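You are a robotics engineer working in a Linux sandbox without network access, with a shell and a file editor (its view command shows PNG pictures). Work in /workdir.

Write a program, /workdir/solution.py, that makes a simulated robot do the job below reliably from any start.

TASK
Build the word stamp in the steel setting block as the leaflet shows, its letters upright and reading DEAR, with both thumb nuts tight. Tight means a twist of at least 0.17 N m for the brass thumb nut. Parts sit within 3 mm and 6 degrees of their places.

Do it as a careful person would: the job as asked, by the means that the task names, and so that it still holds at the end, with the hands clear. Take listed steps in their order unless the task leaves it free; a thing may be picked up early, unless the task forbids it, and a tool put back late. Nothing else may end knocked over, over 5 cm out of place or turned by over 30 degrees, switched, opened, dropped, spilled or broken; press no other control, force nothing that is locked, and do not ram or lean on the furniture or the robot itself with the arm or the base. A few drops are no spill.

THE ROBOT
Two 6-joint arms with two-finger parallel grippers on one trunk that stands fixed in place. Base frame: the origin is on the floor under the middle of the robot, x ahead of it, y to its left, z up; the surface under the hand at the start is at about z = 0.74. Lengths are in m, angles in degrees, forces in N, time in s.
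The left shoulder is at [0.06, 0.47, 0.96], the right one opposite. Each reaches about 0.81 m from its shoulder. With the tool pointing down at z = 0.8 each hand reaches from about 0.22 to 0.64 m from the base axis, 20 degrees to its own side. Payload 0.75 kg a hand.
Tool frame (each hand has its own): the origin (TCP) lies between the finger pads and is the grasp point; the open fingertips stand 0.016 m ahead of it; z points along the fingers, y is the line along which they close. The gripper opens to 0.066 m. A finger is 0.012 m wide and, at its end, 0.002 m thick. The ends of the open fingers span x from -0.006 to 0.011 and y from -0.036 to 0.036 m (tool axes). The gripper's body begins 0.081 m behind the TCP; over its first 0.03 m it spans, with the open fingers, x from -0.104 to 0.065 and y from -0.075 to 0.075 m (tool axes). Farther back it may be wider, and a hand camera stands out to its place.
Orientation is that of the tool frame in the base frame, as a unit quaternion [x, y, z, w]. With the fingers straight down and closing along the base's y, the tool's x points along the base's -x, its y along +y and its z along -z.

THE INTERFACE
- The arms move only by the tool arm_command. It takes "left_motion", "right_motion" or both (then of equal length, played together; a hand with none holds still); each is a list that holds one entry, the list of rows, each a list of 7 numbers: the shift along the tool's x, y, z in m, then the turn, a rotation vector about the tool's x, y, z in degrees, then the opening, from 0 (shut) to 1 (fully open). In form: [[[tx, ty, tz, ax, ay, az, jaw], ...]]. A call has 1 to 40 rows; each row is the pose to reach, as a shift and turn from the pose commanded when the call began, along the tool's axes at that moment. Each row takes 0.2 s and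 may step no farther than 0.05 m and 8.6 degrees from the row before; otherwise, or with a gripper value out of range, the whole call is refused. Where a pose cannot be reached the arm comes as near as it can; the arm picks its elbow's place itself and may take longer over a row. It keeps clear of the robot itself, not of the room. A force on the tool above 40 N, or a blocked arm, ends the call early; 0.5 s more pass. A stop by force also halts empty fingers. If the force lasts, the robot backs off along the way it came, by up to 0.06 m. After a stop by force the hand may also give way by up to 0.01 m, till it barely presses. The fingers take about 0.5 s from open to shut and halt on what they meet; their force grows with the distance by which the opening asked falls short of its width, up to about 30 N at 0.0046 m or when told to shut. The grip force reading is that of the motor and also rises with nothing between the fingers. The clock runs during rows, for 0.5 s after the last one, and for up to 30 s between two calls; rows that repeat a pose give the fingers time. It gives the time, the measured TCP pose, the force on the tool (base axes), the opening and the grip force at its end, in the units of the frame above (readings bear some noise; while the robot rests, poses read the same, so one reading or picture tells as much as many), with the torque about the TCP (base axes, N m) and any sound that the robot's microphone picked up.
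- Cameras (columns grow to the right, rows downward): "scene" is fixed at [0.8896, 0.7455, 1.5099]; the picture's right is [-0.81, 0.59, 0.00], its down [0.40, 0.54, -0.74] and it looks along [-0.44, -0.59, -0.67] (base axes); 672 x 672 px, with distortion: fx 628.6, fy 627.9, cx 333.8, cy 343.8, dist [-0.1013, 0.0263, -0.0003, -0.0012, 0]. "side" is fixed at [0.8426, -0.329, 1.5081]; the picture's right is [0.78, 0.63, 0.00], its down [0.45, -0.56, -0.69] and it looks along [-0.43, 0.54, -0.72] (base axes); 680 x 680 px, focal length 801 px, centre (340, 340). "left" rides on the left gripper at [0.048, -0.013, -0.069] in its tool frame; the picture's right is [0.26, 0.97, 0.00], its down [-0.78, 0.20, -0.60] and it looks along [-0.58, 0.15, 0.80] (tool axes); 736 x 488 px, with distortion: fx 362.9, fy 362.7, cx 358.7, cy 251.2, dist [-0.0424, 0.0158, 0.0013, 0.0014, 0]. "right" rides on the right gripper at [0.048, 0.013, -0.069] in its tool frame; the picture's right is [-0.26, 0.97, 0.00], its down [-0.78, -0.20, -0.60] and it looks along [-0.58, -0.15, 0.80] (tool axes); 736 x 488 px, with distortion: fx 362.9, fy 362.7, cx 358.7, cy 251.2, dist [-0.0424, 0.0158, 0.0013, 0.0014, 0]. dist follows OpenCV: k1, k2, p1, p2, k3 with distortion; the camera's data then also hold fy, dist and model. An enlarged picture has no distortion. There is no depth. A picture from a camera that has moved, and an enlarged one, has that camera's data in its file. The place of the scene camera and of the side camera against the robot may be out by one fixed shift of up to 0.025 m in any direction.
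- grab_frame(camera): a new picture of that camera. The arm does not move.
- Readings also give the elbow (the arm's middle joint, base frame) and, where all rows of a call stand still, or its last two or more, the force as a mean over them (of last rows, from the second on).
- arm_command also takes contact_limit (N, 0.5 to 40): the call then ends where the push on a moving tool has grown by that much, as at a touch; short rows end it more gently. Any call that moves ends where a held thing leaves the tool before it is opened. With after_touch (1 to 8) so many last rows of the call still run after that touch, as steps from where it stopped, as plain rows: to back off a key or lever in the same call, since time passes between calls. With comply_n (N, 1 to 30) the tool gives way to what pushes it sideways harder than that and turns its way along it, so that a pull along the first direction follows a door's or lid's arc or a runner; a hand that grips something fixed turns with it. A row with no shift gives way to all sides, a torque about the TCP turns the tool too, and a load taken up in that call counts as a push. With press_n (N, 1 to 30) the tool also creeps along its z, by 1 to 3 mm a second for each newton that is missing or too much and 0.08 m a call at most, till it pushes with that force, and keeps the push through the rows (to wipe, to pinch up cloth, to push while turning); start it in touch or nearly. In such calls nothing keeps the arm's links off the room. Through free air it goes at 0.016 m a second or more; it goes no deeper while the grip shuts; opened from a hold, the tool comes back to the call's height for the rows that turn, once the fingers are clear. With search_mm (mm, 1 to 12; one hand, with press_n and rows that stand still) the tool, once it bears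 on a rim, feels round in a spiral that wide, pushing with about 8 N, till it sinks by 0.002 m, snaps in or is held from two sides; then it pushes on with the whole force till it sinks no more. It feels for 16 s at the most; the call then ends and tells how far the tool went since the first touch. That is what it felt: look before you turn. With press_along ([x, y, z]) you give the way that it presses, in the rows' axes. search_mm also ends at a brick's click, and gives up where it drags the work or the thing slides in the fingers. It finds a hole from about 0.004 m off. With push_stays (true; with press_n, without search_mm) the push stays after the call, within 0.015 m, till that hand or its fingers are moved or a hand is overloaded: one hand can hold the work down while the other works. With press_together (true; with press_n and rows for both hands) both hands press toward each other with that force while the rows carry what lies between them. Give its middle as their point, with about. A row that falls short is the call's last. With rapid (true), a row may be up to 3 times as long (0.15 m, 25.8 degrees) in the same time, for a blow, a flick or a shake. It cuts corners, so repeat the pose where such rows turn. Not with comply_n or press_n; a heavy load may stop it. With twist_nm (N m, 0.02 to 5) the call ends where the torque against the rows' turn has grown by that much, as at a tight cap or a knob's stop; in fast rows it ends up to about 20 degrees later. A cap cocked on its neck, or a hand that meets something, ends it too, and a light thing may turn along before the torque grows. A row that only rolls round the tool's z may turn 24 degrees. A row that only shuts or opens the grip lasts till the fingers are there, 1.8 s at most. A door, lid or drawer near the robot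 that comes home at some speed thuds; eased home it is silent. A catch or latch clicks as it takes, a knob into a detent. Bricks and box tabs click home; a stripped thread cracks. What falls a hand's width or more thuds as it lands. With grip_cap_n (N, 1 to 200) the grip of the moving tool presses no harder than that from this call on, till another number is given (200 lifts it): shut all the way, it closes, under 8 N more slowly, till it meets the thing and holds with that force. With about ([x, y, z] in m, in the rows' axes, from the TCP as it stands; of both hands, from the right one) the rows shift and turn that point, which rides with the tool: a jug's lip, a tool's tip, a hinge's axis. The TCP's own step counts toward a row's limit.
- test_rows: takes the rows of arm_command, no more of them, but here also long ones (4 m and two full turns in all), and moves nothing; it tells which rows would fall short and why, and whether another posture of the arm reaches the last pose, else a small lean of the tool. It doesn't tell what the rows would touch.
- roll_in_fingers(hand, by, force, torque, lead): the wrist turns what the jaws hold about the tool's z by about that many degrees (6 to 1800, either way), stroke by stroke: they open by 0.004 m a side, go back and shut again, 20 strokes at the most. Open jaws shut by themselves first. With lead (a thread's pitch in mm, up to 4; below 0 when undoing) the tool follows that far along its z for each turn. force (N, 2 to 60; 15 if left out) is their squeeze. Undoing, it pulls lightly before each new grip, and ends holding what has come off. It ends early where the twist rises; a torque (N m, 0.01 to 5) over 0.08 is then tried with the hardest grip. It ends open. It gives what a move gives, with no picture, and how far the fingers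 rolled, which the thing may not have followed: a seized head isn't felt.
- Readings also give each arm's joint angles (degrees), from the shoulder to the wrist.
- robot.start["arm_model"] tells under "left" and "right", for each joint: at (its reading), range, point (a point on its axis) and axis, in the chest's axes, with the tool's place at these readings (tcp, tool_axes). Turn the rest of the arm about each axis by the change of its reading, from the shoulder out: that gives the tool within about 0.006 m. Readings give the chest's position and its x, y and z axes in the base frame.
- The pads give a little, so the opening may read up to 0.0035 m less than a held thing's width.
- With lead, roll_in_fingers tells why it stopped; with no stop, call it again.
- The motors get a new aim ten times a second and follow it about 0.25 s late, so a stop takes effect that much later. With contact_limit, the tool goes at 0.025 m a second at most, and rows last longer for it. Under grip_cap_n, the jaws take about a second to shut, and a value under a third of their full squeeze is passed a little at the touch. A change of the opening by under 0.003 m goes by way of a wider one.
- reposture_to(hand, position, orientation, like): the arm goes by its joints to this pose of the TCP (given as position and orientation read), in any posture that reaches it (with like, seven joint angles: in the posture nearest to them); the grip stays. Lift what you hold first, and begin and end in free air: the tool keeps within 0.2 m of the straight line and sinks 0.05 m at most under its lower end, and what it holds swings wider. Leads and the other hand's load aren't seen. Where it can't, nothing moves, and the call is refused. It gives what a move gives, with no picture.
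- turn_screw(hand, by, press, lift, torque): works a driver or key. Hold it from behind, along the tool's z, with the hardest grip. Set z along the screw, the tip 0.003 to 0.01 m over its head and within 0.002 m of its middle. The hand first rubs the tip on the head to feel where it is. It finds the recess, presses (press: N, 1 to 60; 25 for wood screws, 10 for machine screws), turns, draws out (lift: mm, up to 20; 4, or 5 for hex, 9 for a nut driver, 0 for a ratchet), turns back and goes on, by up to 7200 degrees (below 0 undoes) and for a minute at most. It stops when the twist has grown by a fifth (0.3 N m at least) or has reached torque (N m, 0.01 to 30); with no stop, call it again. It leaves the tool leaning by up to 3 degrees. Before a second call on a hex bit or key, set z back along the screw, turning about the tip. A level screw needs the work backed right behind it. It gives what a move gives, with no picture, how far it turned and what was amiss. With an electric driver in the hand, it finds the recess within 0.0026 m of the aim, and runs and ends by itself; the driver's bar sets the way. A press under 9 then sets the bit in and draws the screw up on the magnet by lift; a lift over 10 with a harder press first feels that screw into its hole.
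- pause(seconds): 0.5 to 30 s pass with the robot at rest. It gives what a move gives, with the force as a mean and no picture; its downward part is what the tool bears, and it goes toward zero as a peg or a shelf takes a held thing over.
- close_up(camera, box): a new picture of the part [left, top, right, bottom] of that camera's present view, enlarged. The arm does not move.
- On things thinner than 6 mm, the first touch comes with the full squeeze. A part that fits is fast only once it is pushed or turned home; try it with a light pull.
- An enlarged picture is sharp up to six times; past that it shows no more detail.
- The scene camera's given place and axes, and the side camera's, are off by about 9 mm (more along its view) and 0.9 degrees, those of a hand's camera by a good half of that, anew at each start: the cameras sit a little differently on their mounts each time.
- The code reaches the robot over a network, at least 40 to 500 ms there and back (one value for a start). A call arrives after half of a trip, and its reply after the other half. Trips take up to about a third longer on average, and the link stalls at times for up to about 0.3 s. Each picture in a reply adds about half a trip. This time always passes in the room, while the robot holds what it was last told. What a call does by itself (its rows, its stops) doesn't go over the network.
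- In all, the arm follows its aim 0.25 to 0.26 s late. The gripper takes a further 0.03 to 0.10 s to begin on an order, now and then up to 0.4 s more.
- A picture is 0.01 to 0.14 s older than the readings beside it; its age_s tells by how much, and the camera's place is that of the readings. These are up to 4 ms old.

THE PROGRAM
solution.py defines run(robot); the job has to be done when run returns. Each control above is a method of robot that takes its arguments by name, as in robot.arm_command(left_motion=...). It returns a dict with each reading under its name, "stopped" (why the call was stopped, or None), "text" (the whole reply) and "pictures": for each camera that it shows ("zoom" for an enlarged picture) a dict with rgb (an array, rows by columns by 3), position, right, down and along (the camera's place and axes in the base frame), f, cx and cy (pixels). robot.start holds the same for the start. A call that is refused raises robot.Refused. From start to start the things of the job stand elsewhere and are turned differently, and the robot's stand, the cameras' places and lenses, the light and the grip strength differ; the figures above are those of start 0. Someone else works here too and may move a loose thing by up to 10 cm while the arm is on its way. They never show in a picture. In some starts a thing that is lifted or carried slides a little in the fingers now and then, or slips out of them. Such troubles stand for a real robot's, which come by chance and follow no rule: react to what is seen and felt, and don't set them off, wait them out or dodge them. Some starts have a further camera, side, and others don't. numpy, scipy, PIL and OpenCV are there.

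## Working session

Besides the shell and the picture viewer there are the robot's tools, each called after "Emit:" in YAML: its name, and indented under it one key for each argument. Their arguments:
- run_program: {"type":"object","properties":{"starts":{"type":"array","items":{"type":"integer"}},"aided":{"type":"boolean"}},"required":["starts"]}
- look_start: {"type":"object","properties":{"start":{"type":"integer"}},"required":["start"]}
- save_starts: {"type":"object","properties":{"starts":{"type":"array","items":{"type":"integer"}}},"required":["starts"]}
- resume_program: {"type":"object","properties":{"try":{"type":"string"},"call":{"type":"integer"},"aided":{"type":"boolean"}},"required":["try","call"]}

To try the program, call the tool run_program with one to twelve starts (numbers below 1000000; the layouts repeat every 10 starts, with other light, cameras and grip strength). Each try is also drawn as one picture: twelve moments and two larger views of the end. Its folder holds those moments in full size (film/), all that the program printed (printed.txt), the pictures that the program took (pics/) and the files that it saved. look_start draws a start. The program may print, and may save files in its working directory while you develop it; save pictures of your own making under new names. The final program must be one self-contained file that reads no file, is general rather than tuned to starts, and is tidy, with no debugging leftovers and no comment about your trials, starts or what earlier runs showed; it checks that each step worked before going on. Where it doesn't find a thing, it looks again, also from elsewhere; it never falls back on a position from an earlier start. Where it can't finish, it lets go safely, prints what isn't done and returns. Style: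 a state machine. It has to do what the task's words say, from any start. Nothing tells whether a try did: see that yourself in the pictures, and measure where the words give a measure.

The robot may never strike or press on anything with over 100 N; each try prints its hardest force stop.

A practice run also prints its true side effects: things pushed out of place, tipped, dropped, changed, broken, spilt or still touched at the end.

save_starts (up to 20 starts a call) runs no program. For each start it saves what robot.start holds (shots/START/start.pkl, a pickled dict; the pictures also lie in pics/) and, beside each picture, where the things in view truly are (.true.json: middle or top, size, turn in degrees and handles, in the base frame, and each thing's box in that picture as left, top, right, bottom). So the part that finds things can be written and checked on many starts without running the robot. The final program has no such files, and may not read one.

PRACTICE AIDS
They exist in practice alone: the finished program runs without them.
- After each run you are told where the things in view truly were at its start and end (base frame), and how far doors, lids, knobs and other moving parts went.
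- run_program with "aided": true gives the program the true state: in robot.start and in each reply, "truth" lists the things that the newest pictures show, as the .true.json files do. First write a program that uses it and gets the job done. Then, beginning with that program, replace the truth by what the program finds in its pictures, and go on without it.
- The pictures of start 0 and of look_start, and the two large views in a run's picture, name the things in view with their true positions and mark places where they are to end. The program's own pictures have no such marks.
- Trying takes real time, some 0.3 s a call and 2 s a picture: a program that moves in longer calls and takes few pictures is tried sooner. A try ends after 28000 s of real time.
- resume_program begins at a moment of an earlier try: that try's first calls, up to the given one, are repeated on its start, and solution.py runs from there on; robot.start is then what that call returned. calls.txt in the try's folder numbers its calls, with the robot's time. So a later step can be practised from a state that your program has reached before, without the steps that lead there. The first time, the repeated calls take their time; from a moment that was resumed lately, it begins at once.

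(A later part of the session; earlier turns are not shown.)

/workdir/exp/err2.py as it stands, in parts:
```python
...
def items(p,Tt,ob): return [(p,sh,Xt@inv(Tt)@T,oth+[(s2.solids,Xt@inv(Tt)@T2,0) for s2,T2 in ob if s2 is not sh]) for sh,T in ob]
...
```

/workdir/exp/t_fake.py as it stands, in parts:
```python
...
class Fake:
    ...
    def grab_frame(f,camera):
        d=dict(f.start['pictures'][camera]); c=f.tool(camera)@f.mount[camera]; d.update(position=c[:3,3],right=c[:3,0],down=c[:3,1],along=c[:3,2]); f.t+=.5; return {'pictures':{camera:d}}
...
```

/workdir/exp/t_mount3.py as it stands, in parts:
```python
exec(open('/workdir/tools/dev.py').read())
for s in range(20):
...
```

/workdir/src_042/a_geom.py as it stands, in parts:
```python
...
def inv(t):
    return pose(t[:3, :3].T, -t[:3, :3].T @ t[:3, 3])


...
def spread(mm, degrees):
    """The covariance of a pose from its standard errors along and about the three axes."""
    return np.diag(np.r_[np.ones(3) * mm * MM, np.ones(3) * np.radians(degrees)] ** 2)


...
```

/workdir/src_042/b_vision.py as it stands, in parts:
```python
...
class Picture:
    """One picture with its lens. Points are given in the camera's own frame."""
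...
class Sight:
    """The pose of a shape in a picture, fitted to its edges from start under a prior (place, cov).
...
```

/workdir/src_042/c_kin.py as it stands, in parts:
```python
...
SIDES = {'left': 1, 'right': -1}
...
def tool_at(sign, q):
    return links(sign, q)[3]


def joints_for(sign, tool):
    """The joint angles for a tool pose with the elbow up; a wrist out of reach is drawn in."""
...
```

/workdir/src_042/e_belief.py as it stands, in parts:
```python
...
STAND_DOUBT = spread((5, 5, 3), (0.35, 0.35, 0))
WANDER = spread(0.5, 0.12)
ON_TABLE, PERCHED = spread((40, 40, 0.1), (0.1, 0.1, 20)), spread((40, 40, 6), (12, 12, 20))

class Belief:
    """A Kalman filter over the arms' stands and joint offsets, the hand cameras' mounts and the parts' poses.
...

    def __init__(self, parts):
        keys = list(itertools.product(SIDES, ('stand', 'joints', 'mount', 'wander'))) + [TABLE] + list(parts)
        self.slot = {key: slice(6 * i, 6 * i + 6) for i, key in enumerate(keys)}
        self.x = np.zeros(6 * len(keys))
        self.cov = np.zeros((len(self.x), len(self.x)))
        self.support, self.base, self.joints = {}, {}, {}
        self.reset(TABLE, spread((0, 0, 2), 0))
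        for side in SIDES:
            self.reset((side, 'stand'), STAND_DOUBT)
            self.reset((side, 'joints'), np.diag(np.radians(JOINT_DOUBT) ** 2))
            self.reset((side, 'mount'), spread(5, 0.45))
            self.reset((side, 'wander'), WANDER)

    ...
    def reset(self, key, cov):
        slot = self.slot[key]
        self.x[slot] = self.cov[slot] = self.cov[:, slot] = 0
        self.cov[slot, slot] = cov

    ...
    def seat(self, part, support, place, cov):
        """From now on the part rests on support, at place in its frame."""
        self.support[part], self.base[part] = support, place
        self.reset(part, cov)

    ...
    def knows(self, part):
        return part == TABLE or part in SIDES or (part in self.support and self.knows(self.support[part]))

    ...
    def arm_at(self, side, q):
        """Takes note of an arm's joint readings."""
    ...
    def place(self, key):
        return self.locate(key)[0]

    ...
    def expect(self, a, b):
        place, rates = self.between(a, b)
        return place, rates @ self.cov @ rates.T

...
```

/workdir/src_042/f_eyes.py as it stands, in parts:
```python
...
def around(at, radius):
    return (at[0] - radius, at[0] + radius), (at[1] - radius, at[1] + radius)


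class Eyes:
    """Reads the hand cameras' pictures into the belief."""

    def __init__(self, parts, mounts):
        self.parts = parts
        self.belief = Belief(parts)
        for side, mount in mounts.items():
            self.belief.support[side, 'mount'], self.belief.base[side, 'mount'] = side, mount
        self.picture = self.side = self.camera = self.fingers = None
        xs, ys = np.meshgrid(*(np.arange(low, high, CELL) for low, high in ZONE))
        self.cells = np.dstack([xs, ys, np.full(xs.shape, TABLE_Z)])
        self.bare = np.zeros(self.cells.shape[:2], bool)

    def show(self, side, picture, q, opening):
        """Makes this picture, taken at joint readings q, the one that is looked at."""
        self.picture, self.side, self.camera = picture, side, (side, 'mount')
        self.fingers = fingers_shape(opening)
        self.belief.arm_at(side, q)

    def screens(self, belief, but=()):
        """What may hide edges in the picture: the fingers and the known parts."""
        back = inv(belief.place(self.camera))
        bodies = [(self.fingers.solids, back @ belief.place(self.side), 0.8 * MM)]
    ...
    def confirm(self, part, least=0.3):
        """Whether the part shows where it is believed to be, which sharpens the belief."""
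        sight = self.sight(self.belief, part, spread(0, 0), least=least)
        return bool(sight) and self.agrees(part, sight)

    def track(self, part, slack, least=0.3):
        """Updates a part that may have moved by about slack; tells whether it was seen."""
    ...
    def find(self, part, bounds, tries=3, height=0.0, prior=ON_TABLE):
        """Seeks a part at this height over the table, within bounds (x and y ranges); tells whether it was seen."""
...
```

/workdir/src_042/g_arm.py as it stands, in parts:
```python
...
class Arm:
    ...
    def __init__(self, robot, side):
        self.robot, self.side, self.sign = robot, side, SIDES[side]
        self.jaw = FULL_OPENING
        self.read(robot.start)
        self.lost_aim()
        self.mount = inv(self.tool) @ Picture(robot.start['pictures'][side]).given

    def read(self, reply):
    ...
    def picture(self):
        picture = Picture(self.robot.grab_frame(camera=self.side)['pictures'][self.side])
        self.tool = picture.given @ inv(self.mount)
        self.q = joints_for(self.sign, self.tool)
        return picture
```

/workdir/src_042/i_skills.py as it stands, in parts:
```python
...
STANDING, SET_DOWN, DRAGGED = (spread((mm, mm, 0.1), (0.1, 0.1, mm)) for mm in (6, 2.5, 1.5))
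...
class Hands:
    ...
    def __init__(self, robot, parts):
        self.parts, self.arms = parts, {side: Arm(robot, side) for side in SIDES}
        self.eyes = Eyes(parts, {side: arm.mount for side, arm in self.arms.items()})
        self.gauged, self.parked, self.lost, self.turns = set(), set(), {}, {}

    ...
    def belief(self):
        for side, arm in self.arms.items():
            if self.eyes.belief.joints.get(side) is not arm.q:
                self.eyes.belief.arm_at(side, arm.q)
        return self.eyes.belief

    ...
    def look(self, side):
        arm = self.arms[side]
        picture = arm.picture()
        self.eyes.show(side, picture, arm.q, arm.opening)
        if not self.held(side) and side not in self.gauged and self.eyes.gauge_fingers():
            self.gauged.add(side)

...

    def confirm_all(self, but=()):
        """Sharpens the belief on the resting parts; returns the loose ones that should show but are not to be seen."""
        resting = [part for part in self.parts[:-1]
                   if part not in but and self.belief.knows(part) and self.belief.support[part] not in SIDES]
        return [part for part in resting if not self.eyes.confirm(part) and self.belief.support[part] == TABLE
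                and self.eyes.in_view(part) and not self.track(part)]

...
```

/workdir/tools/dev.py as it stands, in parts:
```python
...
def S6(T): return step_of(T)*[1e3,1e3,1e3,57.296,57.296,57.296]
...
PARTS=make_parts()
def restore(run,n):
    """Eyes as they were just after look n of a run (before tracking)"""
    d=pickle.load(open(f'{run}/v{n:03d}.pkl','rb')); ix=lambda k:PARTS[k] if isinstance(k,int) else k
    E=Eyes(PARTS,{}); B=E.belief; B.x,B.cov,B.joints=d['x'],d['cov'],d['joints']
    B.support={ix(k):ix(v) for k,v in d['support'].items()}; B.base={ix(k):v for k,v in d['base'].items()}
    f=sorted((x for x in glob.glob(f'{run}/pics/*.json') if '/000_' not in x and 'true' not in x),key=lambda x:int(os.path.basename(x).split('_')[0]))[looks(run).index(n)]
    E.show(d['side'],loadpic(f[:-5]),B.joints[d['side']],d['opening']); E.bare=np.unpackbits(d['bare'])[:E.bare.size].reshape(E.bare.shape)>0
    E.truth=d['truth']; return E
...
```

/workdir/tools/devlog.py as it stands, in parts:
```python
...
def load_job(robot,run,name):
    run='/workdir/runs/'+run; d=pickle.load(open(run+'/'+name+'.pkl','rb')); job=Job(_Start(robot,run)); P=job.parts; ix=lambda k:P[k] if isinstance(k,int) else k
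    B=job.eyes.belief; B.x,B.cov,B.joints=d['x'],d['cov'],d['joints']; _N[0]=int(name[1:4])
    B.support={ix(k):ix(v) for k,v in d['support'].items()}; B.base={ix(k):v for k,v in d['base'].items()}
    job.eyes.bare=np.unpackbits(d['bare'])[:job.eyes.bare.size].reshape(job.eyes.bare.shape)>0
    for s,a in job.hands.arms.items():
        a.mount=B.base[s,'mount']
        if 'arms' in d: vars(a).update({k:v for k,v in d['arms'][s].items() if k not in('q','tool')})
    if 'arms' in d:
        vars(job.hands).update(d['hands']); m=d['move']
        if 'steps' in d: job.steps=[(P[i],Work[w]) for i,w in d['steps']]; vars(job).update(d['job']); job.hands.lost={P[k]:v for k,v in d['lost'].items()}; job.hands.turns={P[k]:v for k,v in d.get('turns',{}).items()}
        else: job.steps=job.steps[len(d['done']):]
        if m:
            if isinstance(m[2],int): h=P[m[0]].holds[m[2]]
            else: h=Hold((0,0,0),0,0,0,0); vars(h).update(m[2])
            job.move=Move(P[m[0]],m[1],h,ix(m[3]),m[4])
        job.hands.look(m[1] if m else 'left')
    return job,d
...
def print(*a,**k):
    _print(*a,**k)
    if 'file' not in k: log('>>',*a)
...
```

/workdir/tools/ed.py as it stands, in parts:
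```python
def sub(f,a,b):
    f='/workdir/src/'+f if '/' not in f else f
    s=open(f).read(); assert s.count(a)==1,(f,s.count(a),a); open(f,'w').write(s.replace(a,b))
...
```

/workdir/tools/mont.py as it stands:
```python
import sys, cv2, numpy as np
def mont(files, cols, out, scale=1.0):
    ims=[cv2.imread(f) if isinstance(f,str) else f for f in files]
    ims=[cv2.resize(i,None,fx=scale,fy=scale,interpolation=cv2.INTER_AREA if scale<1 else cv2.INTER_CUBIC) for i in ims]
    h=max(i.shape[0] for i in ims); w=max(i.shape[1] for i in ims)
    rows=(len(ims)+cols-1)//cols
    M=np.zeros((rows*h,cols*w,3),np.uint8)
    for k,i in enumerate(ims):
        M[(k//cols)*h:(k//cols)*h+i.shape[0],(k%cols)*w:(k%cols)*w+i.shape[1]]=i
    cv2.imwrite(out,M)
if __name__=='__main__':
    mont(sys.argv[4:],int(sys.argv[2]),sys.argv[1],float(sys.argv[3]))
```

```bash
cd /workdir; python tools/mont.py /tmp/m.png 3 0.75 runs/042_start142/v{563,591,600,606,609,626}.jpg 2>&1 | tail -2; ls runs/042_start142/v5*.jpg | tr '\n' ' '; sed -n 1340,1386p runs/042_start142/log.txt | cut -c1-170
```

```text
cv2.error: OpenCV(4.12.0) /io/opencv/modules/imgproc/src/resize.cpp:4208: error: (-215:Assertion failed) !ssize.empty() in function 'resize'

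runs/042_start142/v500.jpg runs/042_start142/v502.jpg runs/042_start142/v504.jpg runs/042_start142/v520.jpg runs/042_start142/v523.jpg runs/042_start142/v525.jpg runs/042_start142/v527.jpg runs/042_start142/v529.jpg runs/042_start142/v534.jpg runs/042_start142/v539.jpg runs/042_start142/v542.jpg runs/042_start142/v547.jpg runs/042_start142/v549.jpg runs/042_start142/v552.jpg runs/042_start142/v557.jpg runs/042_start142/v562.jpg runs/042_start142/v567.jpg runs/042_start142/v591.jpg runs/042_start142/v593.jpg runs/042_start142/v595.jpg runs/042_start142/v598.jpg       roll q5 156 twist -0.052 T -0.017 Fz 0 h 3.19 lvl 3.2 astray [ 0.8  0.1 -2.6] lag [-0.71 -0.97] bias [ 0.05 -0.15 -0.39 -0.02  0.23] 
  look v562 left
      surprise frame 27
     sight second nut ok 0.89,0.89/1.00 moved [ 0.14 -0.4  -0.35  0.08 -0.01  0.02]
      -> second nut on frame [-54.22  -0.2   40.65   0.55  -0.2    0.  ] chi 9
      wound h 3.04 turns 4.44 gap 2.01 astray [-1.1 -2.  -2.4] handle frame [-0.07  0.18 28.86 -0.18  0.08 -0.03] block [455.17  88.84  84.02]
   #563 t1400 l arm_ xyz [445.3  39.1 806. ] F [ 1.95 -1.87  0.19] w 23.3 g 32 
   #564 t1406 l arm_ xyz [444.8  34.5 804.6] F [-0.4  0.9  7.7] w 23.3 g 32 
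      roll* q5 -117 twist 0.055 T 0.031 Fz 8 h 3.04 lvl -2.9 astray [-3.2  1.2 -4.2] lag [-0.51 -0.44] 
      sector [ 156.51 -163.49]
   #565 t1407 l arm_ xyz [443.1  32.8 804.4] F [ 1.58 -1.6   1.74] w 33.5 g 0 
   #566 t1412 l arm_ xyz [444.9  37.  808.7] F [-5.5  6.9  0.4] w 33.5 g 0 
      roll q5 157 twist -0.022 T -0.003 Fz 0 h 2.28 lvl 2.3 astray [ 0.  -0.1  0.3] lag [-1.17 -0.09] bias [ 0.04 -0.15 -0.01 -0.02 -0.08] 
  look v567 left
      surprise frame 26
      surprise handle 23
     sight second nut ok 0.87,0.84/1.00 moved [-0.14 -0.36 -0.27  0.12 -0.1   0.01]
      -> second nut on frame [-54.23  -0.21  39.75   0.54  -0.22   0.  ] chi 5
      wound h 2.15 turns 5.20 gap 1.12 astray [-2.1 -2.1  0.5] handle frame [-0.07  0.17 28.86 -0.18  0.07 -0.03] block [455.14  88.85  84.02]
   #568 t1415 l arm_ xyz [446.1  37.8 808.9] F [ 3.23 -2.98  3.67] w 23.2 g 32 
   #569 t1417 l arm_ xyz [446.5  37.8 808.8] F [-1.2  1.4  3.6] w 23.2 g 32 
      roll* q5 151 twist 0.051 T 0.005 Fz 4 h 2.15 lvl 1.9 astray [0.5 1.4 0.6] lag [-0.72 -0.51] 
   #570 t1419 l arm_ xyz [447.   37.6 809.2] F [-0.3 -0.6  4.2] w 23.2 g 32 
      roll* q5 146 twist 0.054 T 0.052 Fz 4 h 2.13 lvl 1.9 astray [0.4 1.4 1. ] lag [-0.82 -0.02] 
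   #571 t1421 l arm_ xyz [447.4  37.6 809.3] F [-2.8  4.8  0. ] w 23.2 g 32 
      roll* q5 128 twist 0.044 T 0.039 Fz 0 h 2.12 lvl 1.9 astray [0.7 0.4 1.1] lag [-0.7  -0.46] 
   #572 t1423 l arm_ xyz [448.4  37.  808.8] F [ 1.8 -2.7  2.7] w 23.2 g 32 
      roll* q5 110 twist 0.039 T 0.010 Fz 3 h 2.07 lvl 1.9 astray [0.7 0.2 0.6] lag [-0.79 -0.16] 
   #573 t1424 l arm_ xyz [449.1  36.3 808.9] F [-2.1  2.3  2.6] w 23.2 g 32 
      roll* q5 93 twist 0.060 T 0.036 Fz 3 h 2.02 lvl 1.9 astray [ 0.7 -0.2  0.7] lag [-0.75 -0.4 ] 
   #574 t1426 l arm_ xyz [449.5  35.8 808.7] F [ 1.5 -2.4  8.4] w 23.2 g 32 
      roll* q5 75 twist 0.038 T 0.034 Fz 8 h 1.97 lvl 1.9 astray [ 0.5 -0.9  0.6] lag [-0.61 -0.62] 
   #575 t1428 l arm_ xyz [449.5  35.1 808.6] F [-1.6  1.5  5.8] w 23.2 g 32 
      roll* q5 57 twist 0.022 T 0.041 Fz 6 h 1.92 lvl 1.9 astray [-0.  -1.6  0.6] lag [-0.76 -0.07] 
   #576 t1430 l arm_ xyz [449.4  34.4 808.6] F [-0.4  1.9  5.7] w 23.2 g 31 
      roll* q5 40 twist 0.059 T 0.057 Fz 6 h 1.87 lvl 1.9 astray [-0.6 -1.9  0.7] lag [-0.6  -0.67] 
   #577 t1432 l arm_ xyz [449.3  33.7 808.6] F [-5.3  5.7  5.7] w 23.2 g 32 
      roll* q5 22 twist 0.061 T 0.078 Fz 6 h 1.82 lvl 1.9 astray [-1.  -2.2  0.8] lag [-0.52 -0.49] 
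   #578 t1433 l arm_ xyz [448.8  33.3 808.4] F [ 1.2 -1.1 10.4] w 23.2 g 32 
      roll* q5 4 twist 0.061 T 0.010 Fz 10 h 1.77 lvl 1.9 astray [-1.8 -2.3  0.7] lag [-0.3 -0.8] 
   #579 t1435 l arm_ xyz [448.3  33.2 808.2] F [ 1.6 -0.7 10.6] w 23.2 g 31 
      roll* q5 -14 twist 0.041 T 0.032 Fz 11 h 1.72 lvl 1.9 astray [-2.6 -2.4  0.6] lag [-0.11 -1.12] 
   #580 t1437 l arm_ xyz [447.6  33.  808.1] F [-1.7  1.9  5.7] w 23.2 g 32 
      roll* q5 -32 twist 0.070 T 0.007 Fz 6 h 1.67 lvl 1.9 astray [-3.2 -1.9  0.6] lag [-0.14 -1.07] 
   #581 t1439 l arm_ xyz [446.7  33.  808. ] F [-2.9  5.4  4.7] w 23.2 g 32 
      roll* q5 -50 twist 0.070 T 0.069 Fz 5 h 1.63 lvl 1.9 astray [-3.7 -1.1  0.5] lag [-0.3  -0.77] 
   #582 t1441 l arm_ xyz [446.2  33.4 807.9] F [-2.8  3.3  4.1] w 23.2 g 32 
```

```bash
cd /workdir; python tools/mont.py /tmp/m.png 3 0.8 runs/042_start142/v{567,591,600,606,609,626}.jpg 2>&1 | tail -2
```

```text
(no output)
```

View /tmp/m.png

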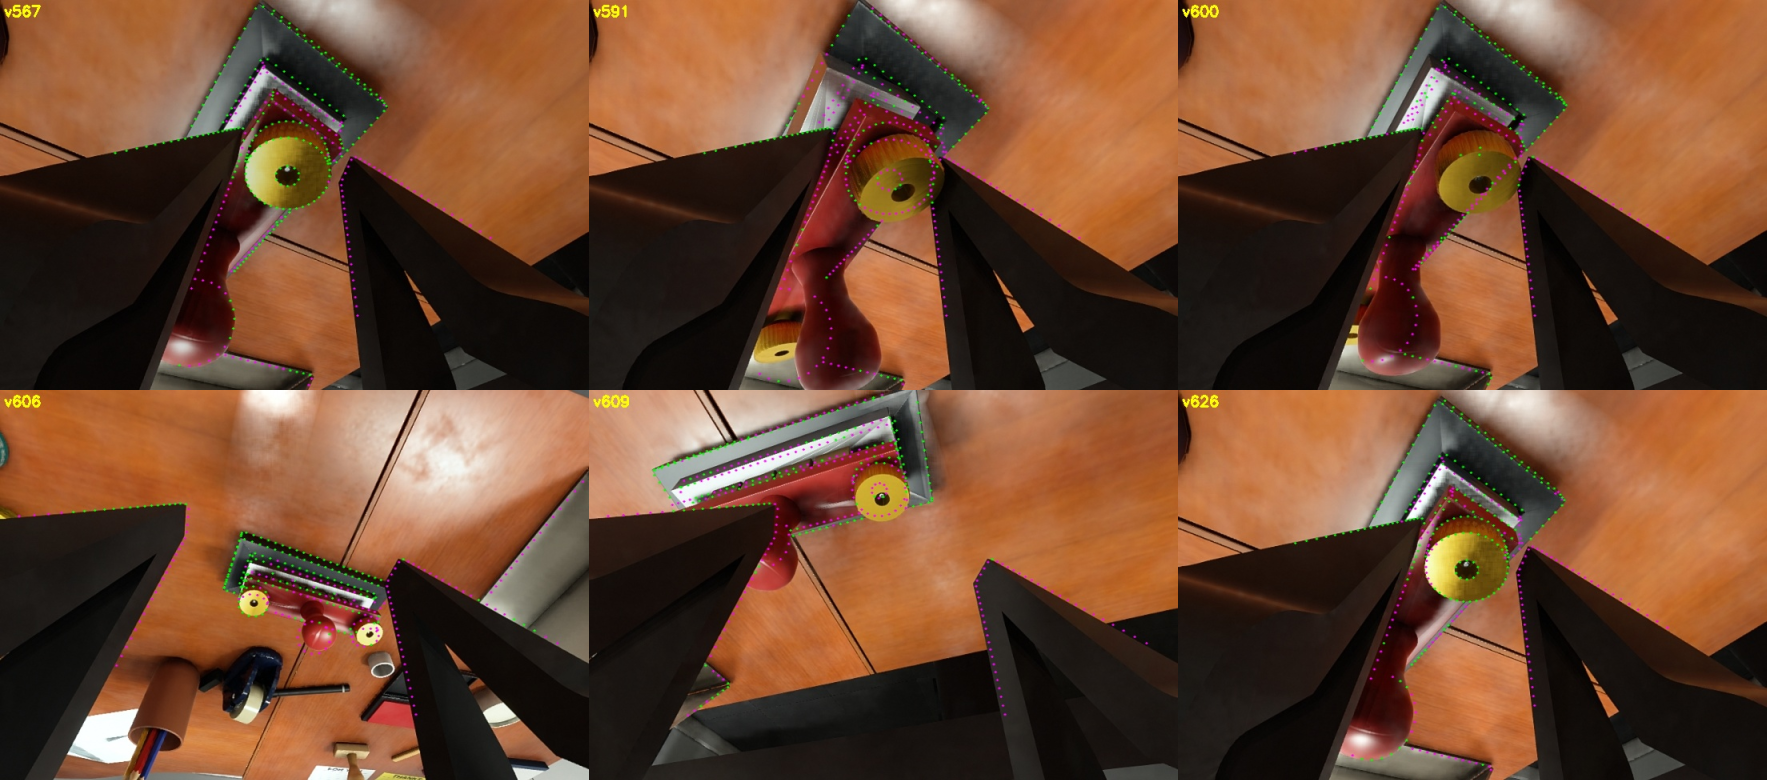

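```bash
cd /workdir; python - <<'E'
exec(open('tools/ed.py').read())
sub('src/g_arm.py',"""        picture = Picture(self.robot.grab_frame(camera=self.side)['pictures'][self.side])
        self.tool = picture.given @ inv(self.mount)
        self.q = joints_for(self.sign, self.tool)
        return picture
""","""        return Picture(self.robot.grab_frame(camera=self.side)['pictures'][self.side])
""")
sub('src/g_arm.py',"""        self.mount = inv(self.tool) @ Picture(robot.start['pictures'][side]).given
""","")
sub('src/f_eyes.py',"""    def __init__(self, parts, mounts):
        self.parts = parts
        self.belief = Belief(parts)
        for side, mount in mounts.items():
            self.belief.support[side, 'mount'], self.belief.base[side, 'mount'] = side, mount
""","""    def __init__(self, parts):
        self.parts = parts
        self.belief = Belief(parts)
""")
sub('src/f_eyes.py',"""        self.belief.arm_at(side, q)

""","""        self.belief.arm_at(side, q)
        if self.camera not in self.belief.support:
            self.belief.seat(self.camera, side, inv(tool_at(SIDES[side], q)) @ picture.given, MOUNT_DOUBT)

""")
sub('src/e_belief.py',"""            self.reset((side, 'mount'), spread(5, 0.45))
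""","")
sub('src/e_belief.py',"""WANDER = spread(0.5, 0.12)
""","""MOUNT_DOUBT, WANDER = spread(5, 0.45), spread(0.5, 0.12)
""")
sub('src/i_skills.py',"""        self.eyes = Eyes(parts, {side: arm.mount for side, arm in self.arms.items()})
""","""        self.eyes = Eyes(parts)
""")
sub('src/i_skills.py',"""        picture = arm.picture()
        self.eyes.show(side, picture, arm.q, arm.opening)
""","""        self.eyes.show(side, arm.picture(), arm.q, arm.opening)
""")
sub('tools/dev.py',"E=Eyes(PARTS,{}); B=E.belief; B.x,B.cov,B.joints=d['x'],d['cov'],d['joints']\n    B.support={ix(k):ix(v) for k,v in d['support'].items()}; B.base={ix(k):v for k,v in d['base'].items()}\n    f=","E=Eyes(PARTS); B=E.belief; B.x,B.cov,B.joints=d['x'],d['cov'],d['joints']\n    B.support={ix(k):ix(v) for k,v in d['support'].items()}; B.base={ix(k):v for k,v in d['base'].items()}\n    f=")
sub('tools/dev.py',"Eyes(PARTS,{})","Eyes(PARTS)")
sub('tools/devlog.py',"        a.mount=B.base[s,'mount']\n","")
E
grep -n "mount" src/*.py tools/devlog.py
```

```text
src/e_belief.py:14:    """A Kalman filter over the arms' stands and joint offsets, the hand cameras' mounts and the parts' poses.
src/e_belief.py:21:        keys = list(itertools.product(SIDES, ('stand', 'joints', 'mount', 'wander'))) + [TABLE] + list(parts)
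src/f_eyes.py:26:        self.picture, self.side, self.camera = picture, side, (side, 'mount')
src/f_eyes.py:122:        back = inv(tool @ self.belief.between(side, (side, 'mount'))[0])
```

```bash
cd /workdir; grep -n -A28 "TROUBLE the hand was pushed off" runs/042_start141/log.txt | cut -c1-170 | head -50;  grep -n -B45 "TROUBLE the hand was pushed off" runs/042_start141/log.txt | cut -c1-170
```

```text
1060:!! TROUBLE the hand was pushed off the second nut
1061->> insert: the hand was pushed off the second nut
1062-== RECOVER second nut at 449 cpu 136
1063-   #450 t1002 l arm_ xyz [444.1 164.8 817. ] F [ 0.31 -2.92  2.13] w 36.1 g 2 
1064-   #451 t1005 l arm_ xyz [447.1 169.1 866.6] F [ 0.19 -0.4  -2.85] w 35.8 g 0 
1065-   #452 t1006 l arm_ xyz [447.2 168.4 867.1] F [ 0.66 -0.64 -2.91] w 65.7 g 0 
1066-   #453 t1007 l repo xyz [447.4 168.6 867.4] F [ 1.9 -1.7  0.8] w 65.7 g 0 
1067-== SURVEY second nut at 453 cpu 136
1068-== CHOOSE second nut at 453 cpu 136
1069-      sits second nut True frame [ 54.     0.    42.79  -0.     0.   -45.  ]
1070->> The second nut is put in place.
1071-  move second nut left hold [ 1.9   3.29 20.77 60.    1.07] -> frame [ 54.    0.   37.6   0.    0.  -45. ]
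1072-== CHOOSE second nut at 453 cpu 136
1073-      sits second nut True frame [54.    0.   42.79  0.    0.    0.  ]
1074-  move second nut left hold [ 3.29  1.9  20.77 30.    1.07] -> frame [54.   0.  37.6  0.   0.   0. ]
1075-== SCREW second nut at 453 cpu 138
1076-   #454 t1016 l arm_ xyz [447.1 171.9 868.4] F [-4.5  3.2 -0.2] w 65.7 g 0 
1077-   #455 t1024 l arm_ xyz [446.9 174.9 872. ] F [-1.67  0.9   0.72] w 65.7 g 0 
1078-  look v456 left
1079-     sight setting block ok 0.98,0.97/0.46 moved [ 0.24 -0.18 -0.35 -0.    0.03  0.48]
1080-      -> setting block on table [457.44 119.88  -0.19  -0.18   0.07  87.28] chi 5
1081-     sight second nut NO 0.17,0.16/1.00 moved [ 0.02  0.04  0.02 -0.06  0.03  0.  ]
1082-   #457 t1028 l arm_ xyz [446.1 176.  833.7] F [ 0.3  -0.18  1.71] w 37.0 g 0 
1083-  look v458 left
1084-     sight setting block ok 0.98,0.98/0.47 moved [ 0.08  0.16  0.04 -0.03 -0.01  0.11]
1085-      -> setting block on table [457.55 119.86  -0.21  -0.18   0.07  87.36] chi 2
1086-     sight second nut NO 0.22,0.12/1.00 moved [-0.11  0.03 -0.11 -0.06 -0.15 -0.  ]
1087-   #459 t1031 l arm_ xyz [447.7 174.8 819.9] F [-3.27  2.11  1.45] w 37.0 g 0 
1088-      off left [-1.23  0.1  -5.91] [ 0.07 -0.07 -0.01]
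1015-   #431 t947 l arm_ xyz [312.5   3.3 763.3] F [ 0.22 -0.71  1.25] w 36.8 g 0 
1016-      off left [-1.75  0.87 -0.9 ] [0.33 0.22 0.18]
1017-   #432 t949 l arm_ xyz [312.4   3.8 762.8] F [-0.84  1.29  3.25] w 23.9 g 32 
1018-== INSERT second nut at 432 cpu 133
1019-   #433 t956 l arm_ xyz [476.7 181.5 848.4] F [ 1.17 -0.74  1.29] w 23.9 g 32 
1020-  look v434 left
1021-     sight second nut ok 0.90,0.81/0.74 moved [ 0.22  1.25 -1.43  2.1   0.32 -0.  ]
1022-      -> second nut on left [   3.78    0.29   22.03   89.93 -155.76    1.26] chi 5
1023-     sight setting block ok 0.84,0.82/0.45 moved [-0.08  0.1   0.44  0.07 -0.05 -0.13]
1024-      -> setting block on table [457.23 119.73  -0.19  -0.18   0.09  87.12] chi 4
1025-   #435 t960 l arm_ xyz [447.3 175.1 845.2] F [ 5.7  -4.28 -1.76] w 23.9 g 32 
1026-   #436 t962 l arm_ xyz [447.2 175.5 832.4] F [ 0.89 -0.59  1.29] w 23.9 g 32 
1027-  look v437 left
1028-     sight second nut ok 0.91,0.90/0.80 moved [-0.01 -0.25  0.26  0.05 -0.04  0.  ]
1029-      -> second nut on left [   3.88    0.24   21.94   89.93 -155.8     1.26] chi 1
1030-      off second nut [ 2.24 -1.09 -9.63] [ 0.03  0.18 -0.25]
1031-      trim [-0.09 -1.41 -0.28]
1032-   #438 t965 l arm_ xyz [453.2 174.2 829.9] F [ 2.  -0.2 -0.6] w 23.9 g 32 
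1033-      off second nut [-6.23  2.04 -7.5 ] [0.91 1.61 0.03]
1034-      trim [ 0.56  1.04 -0.18]
1035-   #439 t966 l arm_ xyz [450.  174.6 830. ] F [-1.   0.5 -0.7] w 23.9 g 32 
1036-      off second nut [-2.74  1.43 -7.44] [ 0.72  0.71 -0.24]
1037-      trim [ 0.12  0.2  -0.29]
1038-   #440 t968 l arm_ xyz [449.6 175.1 829.7] F [ 1.6 -1.5  0.4] w 23.9 g 32 
1039-      off second nut [-2.33  0.88 -7.14] [0.55 0.69 0.17]
1040-      off second nut [ -2.33   0.88 -19.54] [0.55 0.69 0.17]
1041-   #441 t969 l arm_ xyz [449.4 174.9 829.3] F [-0.12 -0.14  0.39] w 23.9 g 32 
1042-      off second nut [ -2.1    1.05 -19.13] [0.48 0.61 0.24]
1043-   #442 t971 l arm_ xyz [448.2 175.8 827.5] F [ 1.3  -0.77  1.02] w 23.9 g 32 
1044-      off second nut [ -0.89   0.18 -17.32] [0.49 0.6  0.27]
1045-   #443 t972 l arm_ xyz [445.4 176.4 824.3] F [-3.23  2.26  0.44] w 23.9 g 32 
1046-      off second nut [  2.25  -0.65 -13.94] [ 0.23 -0.39  0.03]
1047-   #444 t974 l arm_ xyz [445.4 176.6 822.3] F [-2.94  2.15  0.8 ] w 23.9 g 32 
1048-      off second nut [  2.28  -0.88 -11.92] [ 0.16 -0.48  0.04]
1049-   #445 t975 l arm_ xyz [445.5 176.6 822.3] F [-2.13  1.39  2.31] w 23.9 g 32 
1050-      off second nut [  2.18  -0.88 -11.92] [ 0.16 -0.48  0.04]
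1051-   #446 t977 l arm_ xyz [445.7 176.5 822.3] F [-5.42  3.49  4.98] w 23.9 g 32 
1052-      off second nut [  2.03  -0.87 -11.89] [ 0.   -0.65  0.09]
1053-   #447 t978 l arm_ xyz [445.9 176.4 822.2] F [-3.12  2.52  7.21] w 23.9 g 32 
1054-      off second nut [  1.83  -0.77 -11.79] [ 0.   -0.65  0.09]
1055-   #448 t995 l arm_ xyz [437.1 175.2 817. ] F [-0.86  0.72  7.51] w 23.9 g 32 
1056-      inserted True 6.5
1057-      sector [ 155.73 -154.27]
1058-   #449 t1001 l arm_ xyz [443.3 160.  819.3] F [ 1.1 -4.7  4. ] w 23.9 g 32 
1059-      roll* q5 -155 twist 0.024 T 0.017 Fz 4 h 6.00 lvl 4.7 astray [ -1.5 -13.4   3.8] lag [ 0.38 -0.4 ] 
1060:!! TROUBLE the hand was pushed off the second nut
```

```bash
cd /workdir; grep -n -B9 "TROUBLE the setting block is not" runs/042_start140/log.txt runs/042_start134/log.txt | cut -d- -f2- | cut -c1-170; grep -n -B12 -A30 "TROUBLE the first nut is not where" runs/042_start138/log.txt | cut -c1-170
```

```text
67-      off left [ 0.61 -0.16 -0.36] [-0.27 -0.57 -0.01]
68-   #28 t89 l arm_ xyz [366.3  99.3 764.7] F [-1.7   2.21  0.83] w 37.8 g 25 
69-== INSERT frame at 28 cpu 31
70-   #29 t93 l arm_ xyz [473.7  74.4 805.3] F [-5.71  5.31 -0.88] w 37.8 g 25 
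71-  look v030 left
72-     sight frame ok 0.66,0.36/0.74 moved [ 0.82 -0.17  0.08 -0.64 -0.42 -0.19]
73-      -> frame on left [  -0.25   -0.15   23.85    0.11 -179.85   -0.9 ] chi 6
74-     sight setting block NO 0.88,0.71/0.09 moved [ 0.02  0.05  0.64  0.02  0.15 -0.09]
75-     find setting block False
runs/042_start140/log.txt:76:!! TROUBLE the setting block is not where it was
-
98-      sits frame False left [  -0.25   -0.18   23.85    0.11 -179.82   -0.91]
99-  move frame left hold [ 1.2  0.  23.5  0.   0. ] -> setting block [ 0.  0. 10.  0.  0.  0.]
100-== INSERT frame at 42 cpu 43
101-   #43 t136 l arm_ xyz [468.1  44.8 809.8] F [-6.34  6.62 -1.18] w 37.8 g 25 
102-  look v044 left
103-     sight frame ok 0.72,0.59/0.75 moved [ 0.08 -0.01  0.05 -0.07  0.12  0.02]
104-      -> frame on left [  -0.28   -0.19   23.83    0.1  -179.76   -0.97] chi 1
105-     sight setting block NO 0.89,0.79/0.14 moved [ 0.47 -0.56  0.25 -0.02 -0.07 -0.15]
106-     find setting block False
runs/042_start140/log.txt:107:!! TROUBLE the setting block is not where it was
-
129-      sits frame False left [  -0.28   -0.21   23.83    0.09 -179.75   -0.97]
130-  move frame left hold [ 1.2  0.  23.5  0.   0. ] -> setting block [ 0.  0. 10.  0.  0.  0.]
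131-== INSERT frame at 56 cpu 55
132-   #57 t180 l arm_ xyz [467.4  44.6 808.7] F [-6.82  6.55 -1.08] w 37.8 g 25 
133-  look v058 left
134-     sight frame ok 0.72,0.59/0.75 moved [ 0.09 -0.    0.03 -0.03  0.05  0.  ]
135-      -> frame on left [  -0.31   -0.21   23.81    0.09 -179.73   -0.99] chi 1
136-     sight setting block NO 0.89,0.80/0.15 moved [ 0.41 -0.72  0.26  0.   -0.1  -0.12]
137-     find setting block False
runs/042_start140/log.txt:138:!! TROUBLE the setting block is not where it was
-
1420-  move second nut left hold [ 1.9   3.29 20.77 60.    1.07] -> frame [-54.    0.   37.6   0.    0.    0. ]
1421-== SCREW second nut at 606 cpu 181
1422-   #607 t1262 l arm_ xyz [471.1  55.3 868.1] F [-7.16  6.88 -0.56] w 65.8 g 0 
1423-  look v608 left
1424-     sight setting block ok 0.44,0.42/0.73 moved [-0.17 -1.78  0.17 -0.08 -0.02 -1.46]
1425-      surprise setting block 252
1426-     find setting block False
1427-      surprise frame 209
1428-      surprise second nut 39
runs/042_start134/log.txt:1429:!! TROUBLE the setting block is not where it was
754-  move handle left hold [-16.8   0.   18.5   0.    0. ] -> frame [ 0.   0.  27.9  0.   0.   0. ]
755-== CHOOSE handle at 316 cpu 97
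756-      sits first nut False table [520.51   2.6   -0.01   0.    -0.     0.01]
757-  move first nut right hold [  -3.86   -6.68   18.42 -120.     22.  ] -> table [320.  20.   0.   0.   0.  30.]
758-== PICK first nut at 316 cpu 100
759-   #317 t736 l arm_ xyz [ 264.   357.7 1103.6] F [ 0.17  0.04 -2.01] w 65.9 g 0 
760-   #318 t745 r arm_ xyz [513.4  -4.8 816.4] F [-3.68 -3.74  0.86] w 66.0 g 0 
761-     gauge True
762-  look v319 right
763-     sight first nut ok 0.28,0.27/0.91 moved [-0.06 -0.97  0.48 -0.06 -0.06  0.02]
764-      surprise first nut 37
765-     find first nut False
766:!! TROUBLE the first nut is not where it was
767->> pick: the first nut is not where it was
768-== RECOVER first nut at 319 cpu 103
769-   #320 t750 r arm_ xyz [513.4  -4.6 816. ] F [-2.5  -2.33  0.94] w 66.0 g 0 
770-   #321 t752 r arm_ xyz [512.5  -6.  858. ] F [ 1.2   1.   -2.65] w 66.0 g 0 
771-   #322 t753 r arm_ xyz [512.8  -5.8 858.8] F [ 1.7   1.49 -2.64] w 66.0 g 0 
772-   #323 t754 r repo xyz [513.3  -6.3 859. ] F [-1.4 -1.8 -0.5] w 66.0 g 0 
773-== SURVEY first nut at 323 cpu 103
774-   #324 t762 r arm_ xyz [489.2 -93.9 924.3] F [ 0.5 -0.8 -1.6] w 66.0 g 0 
775-   #325 t766 r arm_ xyz [ 484.  -112.1  937.6] F [ 2.32  1.82 -1.78] w 66.0 g 0 
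776-  look v326 right
777-     find first nut True 0.72,0.67 table [514.23  -1.9   -0.    -0.     0.     0.  ]
778-== CHOOSE first nut at 326 cpu 105
779-      sits first nut False table [514.23  -1.9   -0.    -0.     0.     0.  ]
780-  move first nut right hold [-0.15 -0.26 21.42 60.   22.  ] -> table [320.   0.   0.   0.   0.   0.]
781-== PICK first nut at 326 cpu 109
782-   #327 t776 r arm_ xyz [515.9 -10.1 830. ] F [-3.49 -3.28  0.74] w 66.0 g 0 
783-  look v328 right
784-     sight first nut ok 0.83,0.77/1.00 moved [-0.16  3.43 -8.95  0.59  0.85 -0.68]
785-      surprise first nut 43
786-      -> first nut on table [516.86   0.47  -0.08  -0.02   0.02   0.01] chi 41
787-   #329 t779 r arm_ xyz [516.3  -9.2 780.4] F [0.14 0.21 1.53] w 37.0 g 0 
788-  look v330 right
789-     sight first nut ok 0.80,0.76/1.00 moved [ 1.05  1.27 -3.5   0.16  0.18 -0.15]
790-      -> first nut on table [518.48   1.3   -0.1   -0.02   0.01   0.03] chi 15
791-   #331 t783 r arm_ xyz [516.8  -7.9 765.8] F [-5.62 -5.52  1.83] w 37.0 g 0 
792-      off right [ 0.63  0.61 -6.14] [ 0.02 -0.29 -0.28]
793-      trim [ 0.1  -0.92  0.13]
794-   #332 t784 r arm_ xyz [522.1  -4.8 766.9] F [-0.4  0.   0.1] w 37.0 g 0 
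795-      off right [-4.62 -2.5  -7.29] [-0.94  1.    0.09]
796-      trim [ 0.39  1.01 -0.08]
```

```bash
cd /workdir; python tools/mont.py /tmp/m.png 2 0.9 runs/042_start140/v{030,044}.jpg runs/042_start134/v608.jpg runs/042_start138/v319.jpg 2>&1 | tail -2; sed -n 1400,1420p runs/042_start134/log.txt | cut -c1-170; sed -n 1429,1450p runs/042_start134/log.txt | cut -c1-170
```

```text
      roll* q5 -86 twist 0.201 T 0.251 Fz 7 h 0.33 lvl 0.3 astray [ 1.4  0.3 -0.1] lag [-0.8  -0.36] 
   #597 t1241 l arm_ xyz [471.2 156.3 809.6] F [-0.5 -0.1  5.9] w 23.8 g 29 
      roll* q5 -92 twist 0.209 T 0.270 Fz 6 h 0.31 lvl 0.3 astray [1.3 0.2 0.1] lag [-0.82 -0.33] 
   #598 t1242 l arm_ xyz [470.8 156.6 809.6] F [ 0.7 -1.3  4.8] w 23.8 g 29 
      roll* q5 -99 twist 0.192 T 0.268 Fz 5 h 0.29 lvl 0.3 astray [ 1.4  0.2 -0. ] lag [-0.79 -0.43] 
   #599 t1244 l arm_ xyz [470.2 156.9 809.7] F [-3.3  2.   0.7] w 23.8 g 29 
      roll* q5 -105 twist 0.209 T 0.261 Fz 1 h 0.28 lvl 0.3 astray [1.6 0.3 0.1] lag [-0.77 -0.39] 
   #600 t1245 l arm_ xyz [470.2 157.3 809.5] F [-0.7 -0.8  5.1] w 23.9 g 29 
      roll* q5 -111 twist 0.217 T 0.268 Fz 5 h 0.26 lvl 0.3 astray [ 1.3 -0.1 -0. ] lag [-0.76 -0.43] 
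   #601 t1247 l arm_ xyz [469.9 157.9 809. ] F [ 1.1 -1.7  5.2] w 23.8 g 29 
      roll* q5 -118 twist 0.147 T 0.201 Fz 5 h 0.24 lvl 0.3 astray [ 1.2 -0.  -0.5] lag [-0.72 -0.57] 
      tightened to 0.27 loose 222
   #602 t1248 l arm_ xyz [469.8 157.9 809.1] F [ 3.  -1.9  3.2] w 23.8 g 28 
   #603 t1249 l arm_ xyz [469.9 158.  808.8] F [ 3.75 -2.66  0.43] w 30.9 g 0 
   #604 t1251 l arm_ xyz [468.  158.7 854.6] F [ 0.37 -0.03 -3.07] w 30.9 g 0 
   #605 t1253 l arm_ xyz [468.  158.2 857.2] F [-0.49  0.47 -2.6 ] w 65.8 g 0 
   #606 t1254 l repo xyz [468.1 158.  857.4] F [ 1.7 -1.3 -0.4] w 65.8 g 0 
>> The first nut is tightened.
== CHOOSE first nut at 606 cpu 180
      sits second nut True frame [-54.13   0.14  38.4   -0.77  -0.09   0.  ]
  move second nut left hold [ 1.9   3.29 20.77 60.    1.07] -> frame [-54.    0.   37.6   0.    0.    0. ]
!! TROUBLE the setting block is not where it was
>> screw: the setting block is not where it was
== RECOVER second nut at 608 cpu 184
   #609 t1266 l arm_ xyz [471.3  55.2 868.2] F [-6.16  5.49 -0.36] w 65.8 g 0 
   #610 t1268 l arm_ xyz [467.2  60.  916. ] F [-3.32  3.    0.75] w 65.8 g 0 
   #611 t1269 l arm_ xyz [467.3  60.  916.1] F [-2.89  2.72  0.24] w 65.8 g 0 
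   #612 t1270 l repo xyz [467.7  60.1 917.4] F [-1.3  1.7 -0.8] w 65.8 g 0 
== SURVEY second nut at 612 cpu 184
   #613 t1277 l arm_ xyz [386.3  95.6 925.5] F [ 6.7 -5.8  0.4] w 65.8 g 0 
   #614 t1281 l arm_ xyz [359.6 105.6 929. ] F [ 4.9  -5.59 -0.13] w 65.8 g 0 
  look v615 left
     sight setting block ok 0.98,0.93/0.93 moved [-0.63 -0.71 -0.04 -0.06 -0.   -0.13]
      -> setting block on table [475.76 106.01   0.19   0.76   0.39  90.26] chi 19
== CHOOSE second nut at 615 cpu 186
      sits second nut True frame [-54.01  -0.01  38.47  -0.06   0.03  -0.  ]
  move second nut left hold [ 1.9   3.29 20.77 60.    1.07] -> frame [-54.    0.   37.6   0.    0.    0. ]
== SCREW second nut at 615 cpu 186
   #616 t1291 l arm_ xyz [442.6  69.8 883.7] F [-6.1  6.9  0.2] w 65.8 g 0 
   #617 t1295 l arm_ xyz [469.6  55.4 869.7] F [-7.69  7.1  -0.64] w 65.8 g 0 
  look v618 left
     sight setting block ok 0.82,0.76/0.71 moved [ 0.53 -0.93 -0.45 -0.3   0.02 -0.16]
      surprise setting block 34
```

View /tmp/m.png

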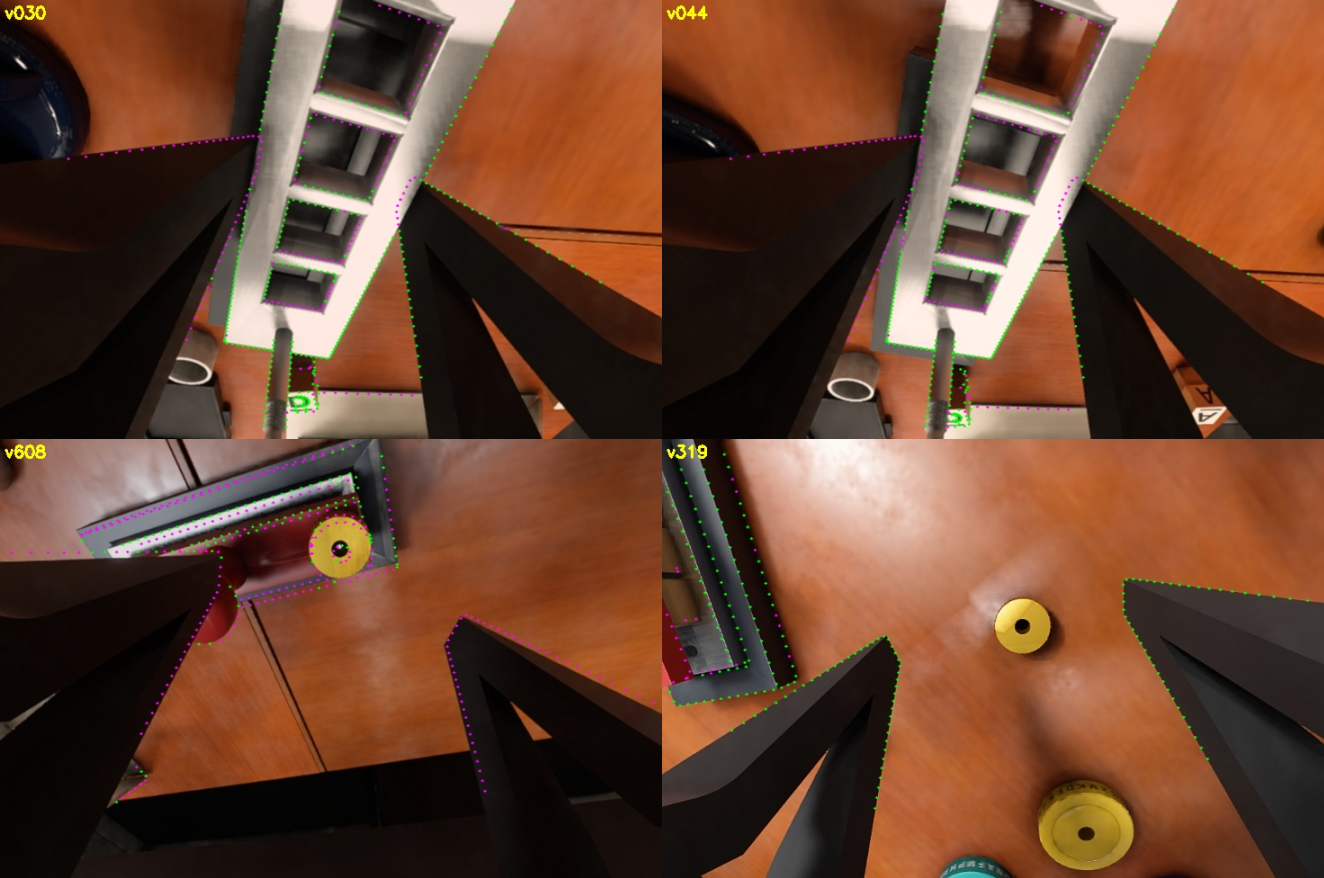

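```bash
cd /workdir; cat > exp/t_find.py <<'E'
exec(open('/workdir/tools/dev.py').read())
run,n,i=sys.argv[1],int(sys.argv[2]),int(sys.argv[3])
E=restore(run,n); part=PARTS[i]
_S=Sight.__init__
def S(s,*a): _S(s,*a); print('     Sight %.2f %.2f'%(s.score,s.weakest),S6(E.belief.place(E.camera)@s.place))
Sight.__init__=S
_P=Eyes.painted
def P(s,*a): r=_P(s,*a); print('     painted',r); return r
Eyes.painted=P
print('belief',S6(E.belief.place(part)), 'sd',np.sqrt(np.diag(E.belief.expect(E.camera,part)[1]))*[1e3,1e3,1e3,57,57,57])
if '-c' in sys.argv: print('confirm_all',[p for p in PARTS[:-1] if p is not part and E.belief.knows(p) and E.confirm(p)]); print('belief',S6(E.belief.place(part)), 'sd',np.sqrt(np.diag(E.belief.expect(E.camera,part)[1]))*[1e3,1e3,1e3,57,57,57])
print('track',E.track(part,STANDING))
print('find',E.find(part,around(E.belief.place(part)[:,3],.12)))
E
python exp/t_find.py runs/042_start138 319 7 -c | tail -20
```

```text
     Sight 0.00 0.00 [ 446.82  171.79  747.54    0.      0.11 -122.03]
     Sight 0.00 0.00 [ 435.41  153.49  747.49    0.04    0.19 -121.87]
     Sight 0.00 0.00 [ 435.41  153.49  747.49    0.04    0.19 -121.87]
     Sight 0.00 0.00 [ 423.83  135.24  747.42    0.26    0.4  -122.13]
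     Sight 0.00 0.00 [ 423.83  135.24  747.42    0.26    0.4  -122.13]
     Sight 0.00 0.00 [ 412.43  117.1   747.34    0.11    0.14 -122.16]
     Sight 0.00 0.00 [ 412.43  117.1   747.34    0.11    0.14 -122.16]
     Sight 0.00 0.00 [415.7   18.87 740.42   0.    -0.01   0.02]
     Sight 0.00 0.00 [415.7   18.87 740.42   0.    -0.01   0.02]
confirm_all [setting block]
belief [520.54   2.54 740.44   0.    -0.     0.01] sd [ 1.14  0.91  1.36  0.37  0.31 19.9 ]
     Sight 0.58 0.51 [514.71   4.78 738.45   0.3    0.31  -0.06]
     Sight 0.28 0.27 [520.48   1.57 740.91  -0.06  -0.06   0.03]
     painted True
track False
     Sight 0.55 0.50 [514.76   4.76 738.78   0.27   0.26  -0.06]
     painted True
     Sight 0.18 0.16 [465.6  -91.31 740.37   0.02   0.    -0.01]
     Sight 0.36 0.34 [465.07 -82.33 740.93  -0.08  -0.04   0.03]
find False
```

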